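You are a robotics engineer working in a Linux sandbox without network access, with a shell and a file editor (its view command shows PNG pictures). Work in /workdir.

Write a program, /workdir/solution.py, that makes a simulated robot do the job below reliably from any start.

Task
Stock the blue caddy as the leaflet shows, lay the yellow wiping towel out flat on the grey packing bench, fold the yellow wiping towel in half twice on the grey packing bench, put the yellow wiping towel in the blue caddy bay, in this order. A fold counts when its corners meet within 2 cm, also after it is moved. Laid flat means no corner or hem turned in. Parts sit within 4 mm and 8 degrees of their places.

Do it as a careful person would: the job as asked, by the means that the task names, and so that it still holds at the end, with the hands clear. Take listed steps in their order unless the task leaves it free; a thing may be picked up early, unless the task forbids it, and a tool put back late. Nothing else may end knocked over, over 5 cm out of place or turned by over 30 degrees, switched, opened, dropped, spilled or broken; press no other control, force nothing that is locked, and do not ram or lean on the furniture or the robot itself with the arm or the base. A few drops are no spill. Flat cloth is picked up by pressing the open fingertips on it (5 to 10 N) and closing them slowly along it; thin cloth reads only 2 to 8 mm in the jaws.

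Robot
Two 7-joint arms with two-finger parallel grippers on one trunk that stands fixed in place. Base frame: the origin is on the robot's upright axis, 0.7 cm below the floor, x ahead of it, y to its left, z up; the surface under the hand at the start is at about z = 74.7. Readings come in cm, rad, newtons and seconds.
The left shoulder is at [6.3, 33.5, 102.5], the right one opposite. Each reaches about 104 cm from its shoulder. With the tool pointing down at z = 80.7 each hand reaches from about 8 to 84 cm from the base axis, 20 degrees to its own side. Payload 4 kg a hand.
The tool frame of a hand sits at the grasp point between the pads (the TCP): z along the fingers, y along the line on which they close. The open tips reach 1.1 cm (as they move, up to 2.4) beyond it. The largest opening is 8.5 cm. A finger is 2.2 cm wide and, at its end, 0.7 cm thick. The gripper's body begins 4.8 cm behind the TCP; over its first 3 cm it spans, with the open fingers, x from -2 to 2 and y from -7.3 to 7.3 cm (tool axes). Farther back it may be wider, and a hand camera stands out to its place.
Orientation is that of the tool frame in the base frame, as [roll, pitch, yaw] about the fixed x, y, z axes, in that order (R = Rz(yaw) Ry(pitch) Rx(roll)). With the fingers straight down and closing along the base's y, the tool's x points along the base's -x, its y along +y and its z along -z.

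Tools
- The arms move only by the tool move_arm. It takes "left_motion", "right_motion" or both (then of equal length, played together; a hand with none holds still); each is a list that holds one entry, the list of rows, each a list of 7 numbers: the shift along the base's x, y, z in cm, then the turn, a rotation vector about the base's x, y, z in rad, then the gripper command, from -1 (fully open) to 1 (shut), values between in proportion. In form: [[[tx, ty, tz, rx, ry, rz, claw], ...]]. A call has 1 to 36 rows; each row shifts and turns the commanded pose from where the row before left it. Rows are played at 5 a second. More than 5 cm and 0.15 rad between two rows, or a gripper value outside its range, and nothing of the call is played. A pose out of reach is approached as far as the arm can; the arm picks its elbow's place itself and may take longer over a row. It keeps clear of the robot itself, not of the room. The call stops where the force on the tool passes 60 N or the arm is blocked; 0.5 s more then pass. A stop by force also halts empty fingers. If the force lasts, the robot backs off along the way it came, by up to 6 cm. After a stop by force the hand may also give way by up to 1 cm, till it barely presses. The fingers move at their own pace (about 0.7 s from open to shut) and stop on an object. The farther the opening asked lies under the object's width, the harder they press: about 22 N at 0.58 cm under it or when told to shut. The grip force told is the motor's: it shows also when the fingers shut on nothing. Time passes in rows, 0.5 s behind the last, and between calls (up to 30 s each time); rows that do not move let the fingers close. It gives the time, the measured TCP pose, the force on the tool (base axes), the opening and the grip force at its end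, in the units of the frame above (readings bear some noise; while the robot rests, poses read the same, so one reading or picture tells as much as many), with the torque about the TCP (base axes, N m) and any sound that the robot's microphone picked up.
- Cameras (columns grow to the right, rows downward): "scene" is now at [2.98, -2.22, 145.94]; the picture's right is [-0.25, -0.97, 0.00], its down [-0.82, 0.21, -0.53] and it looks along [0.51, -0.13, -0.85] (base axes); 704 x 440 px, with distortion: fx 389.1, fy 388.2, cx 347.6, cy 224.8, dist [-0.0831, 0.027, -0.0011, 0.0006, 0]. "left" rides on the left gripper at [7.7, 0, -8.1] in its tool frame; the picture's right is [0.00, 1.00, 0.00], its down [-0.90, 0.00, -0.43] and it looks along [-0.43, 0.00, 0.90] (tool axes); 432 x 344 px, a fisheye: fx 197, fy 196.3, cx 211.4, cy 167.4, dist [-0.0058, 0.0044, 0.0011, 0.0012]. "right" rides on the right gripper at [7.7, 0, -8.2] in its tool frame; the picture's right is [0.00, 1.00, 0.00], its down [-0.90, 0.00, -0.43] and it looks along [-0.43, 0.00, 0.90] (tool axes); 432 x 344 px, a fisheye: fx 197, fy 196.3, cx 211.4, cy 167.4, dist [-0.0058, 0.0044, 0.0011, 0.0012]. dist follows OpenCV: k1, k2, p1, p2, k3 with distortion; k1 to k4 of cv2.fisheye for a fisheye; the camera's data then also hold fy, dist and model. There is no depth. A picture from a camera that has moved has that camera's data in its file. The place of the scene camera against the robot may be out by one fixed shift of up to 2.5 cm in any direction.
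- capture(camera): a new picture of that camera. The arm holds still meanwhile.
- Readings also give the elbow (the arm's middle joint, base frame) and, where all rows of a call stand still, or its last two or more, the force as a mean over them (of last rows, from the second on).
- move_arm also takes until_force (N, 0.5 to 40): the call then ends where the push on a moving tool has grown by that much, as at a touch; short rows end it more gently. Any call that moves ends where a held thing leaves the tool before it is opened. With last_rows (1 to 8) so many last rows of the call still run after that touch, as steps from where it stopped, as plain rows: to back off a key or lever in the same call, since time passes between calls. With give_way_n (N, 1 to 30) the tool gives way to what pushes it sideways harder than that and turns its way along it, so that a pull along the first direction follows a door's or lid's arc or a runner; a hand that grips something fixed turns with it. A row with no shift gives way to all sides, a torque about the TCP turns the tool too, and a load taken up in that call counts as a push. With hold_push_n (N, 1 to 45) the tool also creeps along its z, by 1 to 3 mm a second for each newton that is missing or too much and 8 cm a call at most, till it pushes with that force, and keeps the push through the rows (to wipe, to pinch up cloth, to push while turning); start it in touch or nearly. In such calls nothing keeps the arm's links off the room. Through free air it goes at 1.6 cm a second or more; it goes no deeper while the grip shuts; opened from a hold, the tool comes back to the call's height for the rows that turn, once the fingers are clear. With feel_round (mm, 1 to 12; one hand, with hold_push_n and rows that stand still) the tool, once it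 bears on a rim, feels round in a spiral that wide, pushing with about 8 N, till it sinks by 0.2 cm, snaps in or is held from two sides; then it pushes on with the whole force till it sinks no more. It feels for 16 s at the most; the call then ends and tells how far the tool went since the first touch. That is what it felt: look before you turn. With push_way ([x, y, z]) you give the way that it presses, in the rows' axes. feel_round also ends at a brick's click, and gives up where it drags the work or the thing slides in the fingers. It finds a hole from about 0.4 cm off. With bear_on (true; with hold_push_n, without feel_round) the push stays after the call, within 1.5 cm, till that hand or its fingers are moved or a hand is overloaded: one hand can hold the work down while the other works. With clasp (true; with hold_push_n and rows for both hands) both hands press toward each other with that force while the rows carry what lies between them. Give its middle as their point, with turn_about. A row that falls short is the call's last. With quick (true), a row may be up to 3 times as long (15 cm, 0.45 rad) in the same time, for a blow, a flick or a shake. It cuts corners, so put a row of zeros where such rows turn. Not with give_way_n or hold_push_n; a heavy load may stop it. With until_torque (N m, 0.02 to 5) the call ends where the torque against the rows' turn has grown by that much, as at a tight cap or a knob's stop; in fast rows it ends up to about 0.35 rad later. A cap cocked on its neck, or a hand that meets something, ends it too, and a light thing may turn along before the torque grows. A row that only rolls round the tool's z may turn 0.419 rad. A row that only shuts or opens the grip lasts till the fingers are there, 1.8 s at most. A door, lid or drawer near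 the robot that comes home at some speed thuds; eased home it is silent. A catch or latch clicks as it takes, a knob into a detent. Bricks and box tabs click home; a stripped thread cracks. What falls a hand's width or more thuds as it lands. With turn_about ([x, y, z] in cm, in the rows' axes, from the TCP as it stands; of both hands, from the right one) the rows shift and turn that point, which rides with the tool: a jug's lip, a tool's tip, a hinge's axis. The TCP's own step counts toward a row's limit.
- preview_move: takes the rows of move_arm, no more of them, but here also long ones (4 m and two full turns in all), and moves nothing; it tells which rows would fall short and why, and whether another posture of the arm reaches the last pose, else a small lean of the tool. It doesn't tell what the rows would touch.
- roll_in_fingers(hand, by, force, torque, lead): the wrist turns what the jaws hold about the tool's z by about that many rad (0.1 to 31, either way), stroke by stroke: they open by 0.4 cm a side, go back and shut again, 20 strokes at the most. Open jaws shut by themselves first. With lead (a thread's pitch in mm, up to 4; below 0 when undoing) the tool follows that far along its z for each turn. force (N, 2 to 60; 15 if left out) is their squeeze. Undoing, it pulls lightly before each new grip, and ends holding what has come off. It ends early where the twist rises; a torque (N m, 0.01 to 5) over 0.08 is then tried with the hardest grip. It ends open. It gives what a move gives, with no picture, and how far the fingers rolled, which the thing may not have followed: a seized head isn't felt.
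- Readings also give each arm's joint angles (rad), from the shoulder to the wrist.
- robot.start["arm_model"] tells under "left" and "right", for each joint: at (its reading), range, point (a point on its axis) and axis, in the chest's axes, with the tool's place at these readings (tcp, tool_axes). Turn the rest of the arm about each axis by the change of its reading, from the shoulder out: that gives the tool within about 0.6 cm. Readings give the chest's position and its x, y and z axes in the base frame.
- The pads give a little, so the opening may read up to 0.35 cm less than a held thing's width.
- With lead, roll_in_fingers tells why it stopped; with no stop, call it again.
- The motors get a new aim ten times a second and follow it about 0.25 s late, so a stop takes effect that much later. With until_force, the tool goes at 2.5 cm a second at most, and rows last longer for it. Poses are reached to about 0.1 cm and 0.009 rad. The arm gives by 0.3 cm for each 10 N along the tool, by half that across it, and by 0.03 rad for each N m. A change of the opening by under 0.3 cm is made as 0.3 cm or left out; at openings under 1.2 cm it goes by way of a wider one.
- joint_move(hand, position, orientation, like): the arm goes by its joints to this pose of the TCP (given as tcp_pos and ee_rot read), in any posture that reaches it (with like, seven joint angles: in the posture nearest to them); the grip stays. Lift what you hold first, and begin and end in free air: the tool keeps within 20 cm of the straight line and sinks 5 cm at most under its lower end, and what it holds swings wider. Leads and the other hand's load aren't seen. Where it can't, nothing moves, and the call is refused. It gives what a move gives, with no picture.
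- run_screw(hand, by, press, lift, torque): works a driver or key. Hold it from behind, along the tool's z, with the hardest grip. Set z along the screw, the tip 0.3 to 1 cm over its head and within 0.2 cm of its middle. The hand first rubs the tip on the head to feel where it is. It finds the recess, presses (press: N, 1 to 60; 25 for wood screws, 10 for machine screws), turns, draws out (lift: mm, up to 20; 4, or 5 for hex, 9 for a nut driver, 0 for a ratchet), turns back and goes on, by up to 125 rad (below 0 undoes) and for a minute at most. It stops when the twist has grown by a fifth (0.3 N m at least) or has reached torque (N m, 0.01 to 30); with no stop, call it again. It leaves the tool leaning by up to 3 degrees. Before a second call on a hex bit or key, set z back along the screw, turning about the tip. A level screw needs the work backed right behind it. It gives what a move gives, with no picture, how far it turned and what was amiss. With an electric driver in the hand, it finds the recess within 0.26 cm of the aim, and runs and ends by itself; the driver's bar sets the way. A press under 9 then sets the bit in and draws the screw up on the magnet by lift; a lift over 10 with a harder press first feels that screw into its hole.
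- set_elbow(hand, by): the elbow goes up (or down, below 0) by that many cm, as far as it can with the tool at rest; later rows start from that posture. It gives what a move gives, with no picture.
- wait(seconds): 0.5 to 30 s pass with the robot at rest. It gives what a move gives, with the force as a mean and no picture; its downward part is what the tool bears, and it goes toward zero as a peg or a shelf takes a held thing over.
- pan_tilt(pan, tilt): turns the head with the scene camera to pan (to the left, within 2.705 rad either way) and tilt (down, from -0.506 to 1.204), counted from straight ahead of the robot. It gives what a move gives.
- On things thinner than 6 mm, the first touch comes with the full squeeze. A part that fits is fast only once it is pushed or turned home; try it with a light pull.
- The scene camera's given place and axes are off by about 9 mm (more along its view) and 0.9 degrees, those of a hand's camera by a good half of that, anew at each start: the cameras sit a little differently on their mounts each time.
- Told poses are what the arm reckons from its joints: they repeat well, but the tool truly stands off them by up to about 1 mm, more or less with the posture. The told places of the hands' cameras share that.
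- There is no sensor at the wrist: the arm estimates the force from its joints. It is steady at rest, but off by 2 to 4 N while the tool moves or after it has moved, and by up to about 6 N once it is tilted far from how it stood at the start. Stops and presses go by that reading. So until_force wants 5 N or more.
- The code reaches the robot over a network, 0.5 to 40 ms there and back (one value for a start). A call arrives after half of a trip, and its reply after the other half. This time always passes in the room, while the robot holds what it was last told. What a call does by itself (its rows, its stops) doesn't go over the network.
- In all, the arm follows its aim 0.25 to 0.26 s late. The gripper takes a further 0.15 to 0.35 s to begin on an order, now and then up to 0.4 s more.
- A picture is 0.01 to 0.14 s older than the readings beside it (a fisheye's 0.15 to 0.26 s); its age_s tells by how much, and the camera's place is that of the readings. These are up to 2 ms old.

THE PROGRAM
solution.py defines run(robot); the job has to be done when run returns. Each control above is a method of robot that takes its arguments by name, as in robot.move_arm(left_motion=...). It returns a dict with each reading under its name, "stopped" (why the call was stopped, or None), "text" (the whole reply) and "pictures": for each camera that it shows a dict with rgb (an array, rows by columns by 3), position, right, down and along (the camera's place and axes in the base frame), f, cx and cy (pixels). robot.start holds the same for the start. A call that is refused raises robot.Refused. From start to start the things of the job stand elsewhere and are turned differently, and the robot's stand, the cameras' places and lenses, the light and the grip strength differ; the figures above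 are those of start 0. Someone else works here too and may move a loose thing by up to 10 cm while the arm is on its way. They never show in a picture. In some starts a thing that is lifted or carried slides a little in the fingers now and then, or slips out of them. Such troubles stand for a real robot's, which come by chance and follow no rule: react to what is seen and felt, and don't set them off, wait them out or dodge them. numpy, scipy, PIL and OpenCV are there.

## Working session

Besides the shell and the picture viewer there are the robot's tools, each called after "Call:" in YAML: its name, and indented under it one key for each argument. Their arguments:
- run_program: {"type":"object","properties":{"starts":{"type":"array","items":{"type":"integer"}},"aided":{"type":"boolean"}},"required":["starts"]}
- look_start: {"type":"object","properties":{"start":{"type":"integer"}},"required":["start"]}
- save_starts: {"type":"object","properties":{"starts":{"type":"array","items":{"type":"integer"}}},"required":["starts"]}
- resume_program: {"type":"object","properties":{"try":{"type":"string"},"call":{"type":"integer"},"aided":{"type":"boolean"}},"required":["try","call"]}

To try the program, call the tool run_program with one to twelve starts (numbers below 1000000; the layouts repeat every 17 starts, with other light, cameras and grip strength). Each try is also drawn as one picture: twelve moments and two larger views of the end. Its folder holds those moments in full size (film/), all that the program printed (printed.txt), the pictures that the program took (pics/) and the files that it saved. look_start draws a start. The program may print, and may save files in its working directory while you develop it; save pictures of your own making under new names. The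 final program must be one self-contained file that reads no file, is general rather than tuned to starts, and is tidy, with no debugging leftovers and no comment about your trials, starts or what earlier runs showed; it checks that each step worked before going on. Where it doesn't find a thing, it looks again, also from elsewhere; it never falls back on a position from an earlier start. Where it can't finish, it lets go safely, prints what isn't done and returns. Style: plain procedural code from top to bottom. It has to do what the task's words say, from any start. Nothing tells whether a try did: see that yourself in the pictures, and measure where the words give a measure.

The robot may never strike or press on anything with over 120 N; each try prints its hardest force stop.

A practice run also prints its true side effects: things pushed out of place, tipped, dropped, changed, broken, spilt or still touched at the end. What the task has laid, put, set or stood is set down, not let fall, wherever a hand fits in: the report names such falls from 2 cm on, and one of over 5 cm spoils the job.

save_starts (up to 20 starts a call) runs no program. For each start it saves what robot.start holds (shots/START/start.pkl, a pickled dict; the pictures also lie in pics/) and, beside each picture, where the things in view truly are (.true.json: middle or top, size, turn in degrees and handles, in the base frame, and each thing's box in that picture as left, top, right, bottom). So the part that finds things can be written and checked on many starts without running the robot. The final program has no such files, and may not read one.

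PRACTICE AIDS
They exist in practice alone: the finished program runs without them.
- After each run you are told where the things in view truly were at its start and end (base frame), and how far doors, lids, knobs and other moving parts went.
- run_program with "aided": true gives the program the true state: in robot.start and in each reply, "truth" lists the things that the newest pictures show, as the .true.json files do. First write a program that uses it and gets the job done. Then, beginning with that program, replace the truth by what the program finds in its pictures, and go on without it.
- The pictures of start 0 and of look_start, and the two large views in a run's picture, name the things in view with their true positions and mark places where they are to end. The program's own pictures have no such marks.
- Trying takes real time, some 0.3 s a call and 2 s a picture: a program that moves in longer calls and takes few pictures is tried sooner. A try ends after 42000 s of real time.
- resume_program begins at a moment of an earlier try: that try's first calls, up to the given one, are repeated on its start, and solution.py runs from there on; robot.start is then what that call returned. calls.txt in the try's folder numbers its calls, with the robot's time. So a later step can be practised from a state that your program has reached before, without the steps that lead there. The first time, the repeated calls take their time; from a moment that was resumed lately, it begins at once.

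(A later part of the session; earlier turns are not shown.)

```bash
cd /workdir && ls && wc -l src/* && cat mk.sh
```

```text
build.py
dev
mk.sh
pics
runs
shots
solution.py
src
start0
t.py
t2.py
tab.py
v
  148 src/p1_head.py
  314 src/p2_arm.py
  186 src/p3_cam.py
  250 src/p4_room.py
  228 src/p5_items.py
  275 src/p6_stock.py
  150 src/p7_towel.py
  229 src/p8a_handle.py
  152 src/p8b_lay.py
  157 src/p8c_fold.py
   46 src/p9_run.py
 2135 total
#!/bin/bash
# ./mk.sh [dev script]  : dev build with harness;  ./mk.sh final : the final program
cd /workdir
if [ "$1" = final ]; then cat src/p*.py > solution.py; else python3 - "$1" <<'P'
import glob,sys
s=''.join(open(f).read() for f in sorted(glob.glob('src/p*.py')))+(open(sys.argv[1]).read() if sys.argv[1] else '')
s+=open('dev/harness.py').read().replace("exec(open('/workdir/dev/traces.py').read())",open('dev/traces.py').read())
open('solution.py','w').write(s)
P
fi
python3 -c "import ast;ast.parse(open('/workdir/solution.py').read())"
```

```bash
cd /workdir && cat src/p1*.py src/p2*.py
```

```text
"""Stock the call-out caddy, then lay out, fold and stow the yellow towel.

Lengths are in cm, angles in rad unless a name says degrees.  All planning is
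done in the bench frame, which is measured anew at every start: its origin is
on the bench top under the caddy's middle, x runs from the bay to the holes,
y to the left and z up.
"""
import contextlib
import itertools
import re

import cv2
import numpy as np
from scipy.spatial.transform import Rotation

HANDS = ("left", "right")
UP = np.array([0.0, 0.0, 1.0])
WIDEST = 8.5
NOMINAL_BENCH_HEIGHT = 74.2

# The caddy in its own axes: half size, heights, and where the insert begins.
CADDY_HALF = (16.5, 11.1)
CADDY_FLOOR, INSERT_TOP, CADDY_RIM, INSERT_FRONT, BAY_MIDDLE = 0.5, 3.13, 3.6, 5.17, -5.6
STAND_HALF, STAND_TOP = (15.5, 7.2), 1.9

# The leaflet's steps in order: each part and its hole (x, y, radius seen from above).
HOLES = {
    "hydrometer": (13.15, 2.19, 1.08),
    "water bottle": (13.15, 7.55, 2.47),
    "grease tub": (13.15, -7.9, 2.3),
    "soda bottle": (13.15, -2.7, 2.1),
    "minus adapter": (7.56, 2.6, 1.58),
    "plus adapter": (7.56, 7.6, 1.14),
    "fuse tube": (7.56, -7.9, 1.39),
    "brush": (7.56, -2.7, 1.6),
}

# All parts are round: (height, radius, colour of the face that ends there), from the foot up.
PROFILES = {
    "hydrometer": [(0, 0.98, "white"), (4.6, 0.98, "white"), (5.8, 0.97, "green"), (7.0, 0.97, "yellow"),
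                   (8.2, 0.98, "red"), (10.1, 1.0, "white"), (10.1, 1.12, "red"), (11.9, 1.81, "red"),
                   (13.75, 1.39, "red"), (14.4, 0, "red")],
    "water bottle": [(0, 2.38, "white"), (10.25, 2.42, "white"), (11.8, 1.16, "white"), (13.42, 1.17, "blue"),
                     (13.42, 0, "blue")],
    "grease tub": [(0, 2.06, "green"), (5.33, 2.21, "green"), (5.33, 0, "green")],
    "soda bottle": [(0, 1.92, "yellow"), (8.1, 1.97, "yellow"), (9.83, 1.13, "yellow"), (11.4, 1.16, "black"),
                    (11.4, 0, "black")],
    "minus adapter": [(0, 1.0, "black"), (2.97, 1.06, "black"), (2.97, 0.88, "black"), (4.75, 0.8, "brass"),
                      (4.75, 0, "brass")],
    "plus adapter": [(0, 1.0, "red"), (2.97, 1.07, "red"), (2.97, 0.88, "red"), (4.77, 0.81, "brass"),
                     (4.77, 0, "brass")],
    "fuse tube": [(0, 1.16, "orange"), (6.64, 1.31, "orange"), (6.64, 0, "orange")],
    "brush": [(0, 1.44, "steel"), (4.0, 1.48, "steel"), (4.0, 1.38, "steel"), (8.0, 1.32, "steel"),
              (8.6, 1.02, "steel"), (8.6, 0, "steel")],
}

# Colours as the shares of red and green (each with its spread) and a range of
# brightness, where the room's grey has the brightness 1.
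COLOURS = {
    "red": (0.59, 0.09, 0.22, 0.04, 0.25, 3.0),
    "orange": (0.56, 0.055, 0.305, 0.022, 0.3, 3.0),
    "brass": (0.495, 0.045, 0.37, 0.02, 0.3, 3.0),
    "yellow": (0.475, 0.05, 0.4, 0.025, 0.4, 3.0),
    "towel": (0.52, 0.085, 0.385, 0.035, 0.12, 3.0),
    "green": (0.27, 0.06, 0.47, 0.06, 0.2, 3.0),
    "blue": (0.19, 0.055, 0.3, 0.04, 0.3, 3.0),
    "wood": (0.42, 0.035, 0.338, 0.02, 0.4, 3.0),
    "black": (0.34, 0.08, 0.333, 0.05, 0.0, 0.4),
    "white": (0.333, 0.035, 0.333, 0.025, 0.7, 3.0),
    "steel": (0.337, 0.07, 0.333, 0.03, 0.35, 3.0),
    "insert": (0.33, 0.03, 0.333, 0.02, 0.3, 0.8),
}

# What has been measured so far; filled in by run().
S = {}


class Trouble(Exception):
    """A step did not work out."""


class Slip(Trouble):
    """The fingers lost what they held."""


class NoWay(Trouble):
    """No way was found to do a step, so it was not begun."""


# ---------------------------------------------------------------- geometry

def vec(*values):
    return np.array(values, float)


def length(v):
    return np.sqrt(np.sum(np.square(v), -1))


def unit(v):
    v = np.asarray(v)
    return v / (length(v)[..., None] + 1e-9)


def turn(rotation_vector):
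    return cv2.Rodrigues(np.asarray(rotation_vector, float))[0]


def turn_of(matrix):
    return Rotation.from_matrix(matrix).as_rotvec()


def yawed(angle):
    return turn(UP * angle)


def wrapped(angle):
    return (angle + np.pi) % (2 * np.pi) - np.pi


def heading(v):
    return np.arctan2(v[1], v[0])


def tool_down(yaw_degrees, lean_degrees=0.0):
    """Tool orientation with level jaws.  At yaw 0 the camera is on the -x side;
    a positive lean tips the wrist toward the camera's side."""
    lean = turn([0.0, -np.radians(lean_degrees), 0.0])
    return yawed(np.radians(yaw_degrees)) @ lean @ np.diag([-1.0, 1.0, -1.0])


def circle(count):
    angles = np.arange(count) * 2 * np.pi / count
    return np.c_[np.cos(angles), np.sin(angles)]


def grid(*axes):
    return np.stack(np.meshgrid(*axes, indexing="ij"), -1).astype(float)


def to_base(p):
    return S["origin"] + p @ S["axes"].T


def to_bench(p):
    return (np.asarray(p, float) - S["origin"]) @ S["axes"]


# -------------------------------------------------------------------- arms

FINGER_BLOCKS = 9
ARM_RADIUS, AMPLE_ROOM = 6.5, 3.0
TALLEST, CLEAR_HEIGHT = 15.0, 21.0
SWIVELS = (0.0, 0.4, -0.4, 0.8, -0.8, 1.2, -1.2)
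CHEST_FRONT, MAST, MAST_ROOM = 11.0, (-12.0, 0.0), 16.0
WRIST_LENGTH, WRIST_REACH, PAD = 31.0, 71.0, 1.1

# The hand as balls (x, y, z in tool axes, radius), for keeping the arms apart.
HAND_BALLS = np.array([(0, 2.3, -0.5, 1.8), (0, -2.3, -0.5, 1.8), (0, 4, -5, 2.4), (0, -4, -5, 2.4), (0, 4, -8.5, 2.8),
                       (0, -4, -8.5, 2.8), (0, 0, -8, 3), (0, 0, -13, 4.2), (0, 0, -19, 4.4), (0, 0, -25, 5),
                       (8.4, 0, -10, 2.8), (6, 2.5, -16, 3.3), (6, -2.5, -16, 3.3), (-4.4, 0, -11, 2.3)])


def prism(half_width, outline, middle=0.0):
    """Corners of a block with the given (y, z) outline, in tool axes."""
    return np.array([(middle + s * half_width, y, z) for s in (-1, 1) for y, z in outline])


def oblong(half_width, low, high):
    return [(-half_width, low), (half_width, low), (half_width, high), (-half_width, high)]


def tip_reach(width):
    """How far the fingertips reach beyond the TCP at an opening."""
    return np.sqrt(5.715 ** 2 - (width / 2 - 0.6) ** 2) - 3.3


def hand_blocks(width):
    """The hand as convex blocks; the first FINGER_BLOCKS show in its own camera."""
    w, tip = width / 2, tip_reach(width)
    knuckle = (6.3 + 0.28 * w - 0.025 * w * w, -6.6 - 0.72 * w)
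    blocks = []
    for s in (-1, 1):
        for half_width, outline in (
                (1.1, [(w, tip), (w + 0.75, tip), (w + 1.3, tip - 1.2), (w + 1.3, tip - 4.5), (w, tip - 4.5)]),
                (1.4, [(w + 0.3, tip - 4.1), (w + 3.1, tip - 4.7), (w + 3.2, tip - 5.8), (w + 0.3, tip - 5.6)]),
                (1.5, [(w + 1.9, tip - 5.2), (w + 3.2, tip - 4.9), knuckle, (3.6, -9.0)]),
                (2.0, [(w + 0.1, tip - 4.4), (w + 1.4, tip - 4.6), (2.2, -8.2), (0.5, -7.8)])):
            blocks.append(prism(half_width, [(s * y, z) for y, z in outline]))
    blocks.append(prism(1.9, [(-2.2, -5.2), (2.2, -5.2), (4.2, -8.6), (3.8, -11.0), (-3.8, -11.0), (-4.2, -8.6)]))
    blocks.append(prism(1.7, oblong(1.6, -12.0, -8.2), 8.4))
    blocks.append(prism(1.8, oblong(1.2, -13.2, -10.8), 5.3))
    blocks.append(prism(1.3, oblong(1.8, -12.8, -8.8), -4.4))
    blocks.append(prism(2.5, oblong(4.8, -18.0, -14.2), 6.0))
    for radius, low, high in ((3.9, -16.0, -10.6), (4.2, -26.0, -16.0), (6.0, -36.0, -26.0)):
        blocks.append(np.array([(radius * x, radius * y, z) for z in (low, high) for x, y in circle(10)]))
    return blocks


def hand_cloud(width):
    """Points all over the hand, in tool axes."""
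    key = round(2 * width)
    if key not in S["clouds"]:
        blocks = hand_blocks(key / 2)
        t = np.linspace(0, 1, 7)[:, None, None, None]
        points = np.vstack(blocks + [(t * b[:, None] + (1 - t) * b[None]).reshape(-1, 3) for b in blocks])
        cell = np.select([points[:, 2] > -2.5, points[:, 2] > -14], [0.7, 1.3], 2.6)[:, None]
        kept = np.unique(np.c_[np.floor(points / cell), cell], axis=0, return_index=True)[1]
        S["clouds"][key] = points[kept]
    return S["clouds"][key]


def pose(hand):
    reading = S["reading"]
    R = Rotation.from_euler("xyz", reading[hand + "_ee_rot"]).as_matrix()
    return to_bench(reading[hand + "_tcp_pos"]), S["axes"].T @ R


def opening(hand):
    return S["reading"][hand + "_grip_width"]


def joint_angles(hand):
    return np.array(S["reading"][hand + "_joint angles"], float)


def shoulder(hand):
    return arm_frames(hand, joint_angles(hand))[2][1]


def tip_pose(hand, point, R):
    """The tool pose with the shut fingertips' lowest edge at a point, tipped toward the shoulder if it is too far."""
    root = shoulder(hand)
    about = unit(np.cross(UP, root - point))
    for angle in np.arange(0, 1.5, 0.04):
        tilted = turn(about * angle) @ R
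        p = point - tip_reach(0.0) * tilted[:, 2] + PAD * abs(tilted[2, 0]) * UP
        if length(p - WRIST_LENGTH * tilted[:, 2] - root) < WRIST_REACH:
            break
    return p, tilted


def arm_frames(hand, q):
    """The TCP's pose and the joints' places and axes at the joint angles q."""
    model = S["arms"][hand]
    R, t, joints, axes = S["axes"].T, to_bench(S["reading"]["chest position"]), [], []
    for point, axis, angle in zip(model["point"], model["axis"], q - model["at"]):
        joints.append(R @ point + t)
        axes.append(R @ axis)
        step = turn(axis * angle)
        R, t = R @ step, t + R @ (point - step @ point)
    return R @ model["tcp"] + t, R @ model["tool_axes"].T, np.array(joints), np.array(axes)


def solve_arm(hand, q, p, R, free=(0, 1, 2, 3, 4, 5, 6)):
    """Joint angles near q for a pose, or None."""
    q, free = np.array(q, float), list(free)
    for _ in range(25):
        at, axes_now, joints, axes = arm_frames(hand, q)
        error = np.r_[(p - at) / 40, cv2.Rodrigues(R @ axes_now.T)[0][:, 0]]
        if length(error) < 0.002:
            return q
        slopes = np.vstack([np.cross(axes, at - joints).T / 40, axes.T])[:, free]
        step = slopes.T @ np.linalg.solve(slopes @ slopes.T + 0.002 * np.eye(6), error)
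        q[free] += step / max(1, np.abs(step).max() / 0.5)
    return None


def posture(hand, p, R, swivel):
    """Elbow-up joint angles for a pose, with the third joint at swivel, or None."""
    model = S["arms"][hand]
    wrist = to_base(p - WRIST_LENGTH * R[:, 2]) - model["point"][1]
    q = vec(heading(wrist) * np.sign(model["axis"][0, 2]), 0.5, 0, 1.5, 0, 1.1, 0)
    _, axes_now, _, axes = arm_frames(hand, q)
    q[6] = heading(R[:, 0] @ axes_now) * np.sign(axes[6] @ axes_now[:, 2])
    for angle in (0.0, swivel):
        q[2] = angle
        q = solve_arm(hand, q, p, R, (0, 1, 3, 4, 5, 6))
        if q is None:
            return None
    return wrapped(q)


def arm_ease(hand, q):
    """The arm's room in cm: from the wall, the bench, the chest and (scaled) from its joints' ends."""
    if q is None:
        return -np.inf
    joints = arm_frames(hand, q)[2]
    low, high = S["arms"][hand]["range"].T
    return min(S["wall"] - joints[3:5, 1].max() - ARM_RADIUS, joints[3:5, 2].min() - TALLEST - ARM_RADIUS,
               to_base(joints[5])[0] - CHEST_FRONT - ARM_RADIUS, length(to_base(joints[3])[:2] - MAST) - MAST_ROOM,
               25 * np.minimum(q - low, high - q).min() - 1, 15 * (q[3] - 0.4), 20 * (abs(q[5]) - 0.15))


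def arm_balls(hand, q):
    """Hand and arm as balls (x, y, z, radius)."""
    p, R, joints, _ = arm_frames(hand, q)
    return np.r_[np.c_[p + HAND_BALLS[:, :3] @ R.T, HAND_BALLS[:, 3]],
                 np.c_[np.linspace(joints[[1, 3]], joints[[3, 5]], 7).reshape(-1, 3), [ARM_RADIUS] * 14]]


def other_arm(hand):
    other = HANDS[hand == "left"]
    return arm_balls(other, joint_angles(other))


def ball_room(first, second):
    """The least gap between two sets of balls, or between two series of such sets."""
    first, second = np.asarray(first)[..., :, None, :], np.asarray(second)[..., None, :, :]
    return np.min(length(first[..., :3] - second[..., :3]) - first[..., 3] - second[..., 3])


def between(start, end, step=4.0, turn_step=0.13):
    """Evenly spaced poses on the straight way from one pose to another."""
    shift, rotation = end[0] - start[0], turn_of(end[1] @ start[1].T)
    count = int(max(length(shift) / step, length(rotation) / turn_step)) + 1
    return [(start[0] + shift * k / count, turn(rotation * k / count) @ start[1]) for k in range(1, count + 1)]


def path_ease(hand, q, poses, balls=None):
    """The least room that the arm has, also from some balls, on straight ways through the poses, beginning at q."""
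    least = arm_ease(hand, q)
    for start, end in zip(poses, poses[1:]):
        for p, R in between(start, end, 6.0, 0.25):
            if least < 0:
                return least
            q = solve_arm(hand, q, p, R)
            least = min(least, arm_ease(hand, q))
            if balls is not None and q is not None:
                least = min(least, ball_room(arm_balls(hand, q), balls))
    return least


def best_posture(hand, poses):
    """Joint angles at the first pose from which the arm can go through all, and its room."""
    best = None, -np.inf
    for swivel in SWIVELS:
        q = posture(hand, *poses[0][:2], swivel)
        best = max(best, (q, path_ease(hand, q, poses)), key=lambda option: option[1])
        if best[1] > AMPLE_ROOM + 1:
            break
    return best


def command(name, **arguments):
    robot = S["robot"]
    try:
        S["reading"] = getattr(robot, name)(**arguments)
    except robot.Refused as refusal:
        raise NoWay(f"{name} was refused: {refusal}") from None
    return S["reading"]["stopped"]


def raise_elbows():
    """Bring the elbows up, where they are least in the way, while the hands stay put."""
    for hand in HANDS:
        if abs(joint_angles(hand)[2]) > 0.3 and arm_ease(hand, posture(hand, *pose(hand), 0.0)) > 0:
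            with contextlib.suppress(NoWay):
                command("set_elbow", hand=hand, by=25)


def play(steps, tries, **options):
    """Play poses (position, orientation, opening) as rows; returns whether the move ended at a touch."""
    rows = {hand: [] for hand in steps}
    for hand, poses in steps.items():
        for start, (p, R, width) in zip([pose(hand)] + poses, poses):
            change = np.ravel([p - start[0], turn_of(R @ start[1].T)] @ S["axes"].T)
            rows[hand].append(np.r_[change, 1 - 2 * width / WIDEST].round(6).tolist())
    for first in range(0, len(rows[hand]), 36):
        stopped = command("move_arm", **{h + "_motion": [rows[h][first:first + 36]] for h in steps}, **options)
        if stopped and "as much as was asked" in stopped:
            return True
        if stopped and "left the tool" not in stopped:
            raise Trouble(f"a move was stopped: {stopped}")
        if stopped and (S["hold"] is not None or set(steps) & set(S["pinched"])):
            raise Slip("the fingers lost their hold")
        ended = re.search(r"(?:stopped in|out of reach).*?row (\d+)", S["reading"]["text"])
        if ended and not tries:
            raise Trouble("a pose was out of reach")
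        if ended:
            raise_elbows()
            return glide({h: steps[h][first + int(ended[1]) - 1:] for h in steps}, 4.5, tries=tries - 1, **options)
    if any(length(pose(hand)[0] - steps[hand][-1][0]) > 1.5 for hand in steps):
        raise Trouble("a hand fell short")
    return False


def glide(paths, step=4.0, rest=0, tries=2, **options):
    """Move hands on straight lines through waypoints (position, orientation[, opening]).

    With until_force, returns whether the move ended at a touch.
    """
    at, steps = {hand: pose(hand) for hand in paths}, {hand: [] for hand in paths}
    for waypoints in zip(*paths.values()):
        count = max(len(between(at[hand], goal, step)) for hand, goal in zip(paths, waypoints))
        shares = np.cumsum(np.r_[0.3, 0.7, np.ones(count - 2), 0.7, 0.3] if count > 2 else np.ones(count)) / count
        for hand, goal in zip(paths, waypoints):
            (p, R), at[hand] = at[hand], goal[:2]
            S["jaws"][hand] = width = goal[2] if len(goal) > 2 else S["jaws"][hand]
            steps[hand] += [(p + k * (goal[0] - p), turn(k * turn_of(goal[1] @ R.T)) @ R, width) for k in shares]
    return play({hand: poses + poses[-1:] * rest for hand, poses in steps.items()}, tries, **options)


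def shift_hand(hand, by, step=4.0, **options):
    p, R = pose(hand)
    return glide({hand: [(p + by, R)]}, step, **options)


def set_jaws(hands, *widths):
    glide({hand: [(*pose(hand), width) for width in widths] for hand in hands}, rest=1)


def hand_room(poses, width=WIDEST):
    """The least distance between the hand and its surroundings over some poses."""
    return min(room_distance(p + hand_cloud(width) @ R.T).min() for p, R in poses)


def swing_room(hand, start, end):
    """The least room that hand and arm have on an even move of all joints."""
    way = np.linspace(start, end, int(np.abs(end - start).max() / 0.12) + 3)[1:-1]
    return min(hand_room([arm_frames(hand, q)[:2] for q in way], opening(hand)),
               min(S["wall"] - ARM_RADIUS - arm_frames(hand, q)[2][3, 1] for q in way))


def swing(hand, q, p, R):
    angles = Rotation.from_matrix(S["axes"] @ R).as_euler("xyz")
    stopped = command("joint_move", hand=hand, position=to_base(p).tolist(), orientation=angles.tolist(),
                      like=q.tolist())
    if stopped:
        raise Trouble(f"a move was stopped: {stopped}")


def travel(hand, poses, twist=np.inf):
    """Take an empty hand through free air to the first pose, in a posture that suits all of them.

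    The present posture is kept if it serves and its third joint is within twist of the best one's.
    """
    here, goal = pose(hand), poses[0][:2]
    q, ease = best_posture(hand, poses)
    if ease < 0:
        raise Trouble(f"the {hand} hand cannot reach {np.round(goal[0])}")
    needed = min(hand_room([here, goal], opening(hand)) - 0.3, 1.5)
    if (abs(joint_angles(hand)[2] - q[2]) < twist
            and path_ease(hand, joint_angles(hand), [here] + poses) >= min(ease, AMPLE_ROOM) - 0.5
            and path_ease(hand, joint_angles(hand), [here, goal], other_arm(hand)) > 0
            and hand_room(between(here, goal), opening(hand)) > needed):
        glide({hand: [goal]}, rest=1)
        return
    if swing_room(hand, joint_angles(hand), q) >= min(needed, ease):
        with contextlib.suppress(NoWay):
            swing(hand, q, *goal)
            return
    detour = tip_pose(hand, vec(-4, 0 if hand == "left" else -35, 30), tool_down(150))
    swing(hand, best_posture(hand, [detour])[0], *detour)
    swing(hand, q, *goal)


def rise(hand, height=CLEAR_HEIGHT):
    if pose(hand)[0][2] < height - 0.5:
        shift_hand(hand, UP * (height - pose(hand)[0][2]))
```

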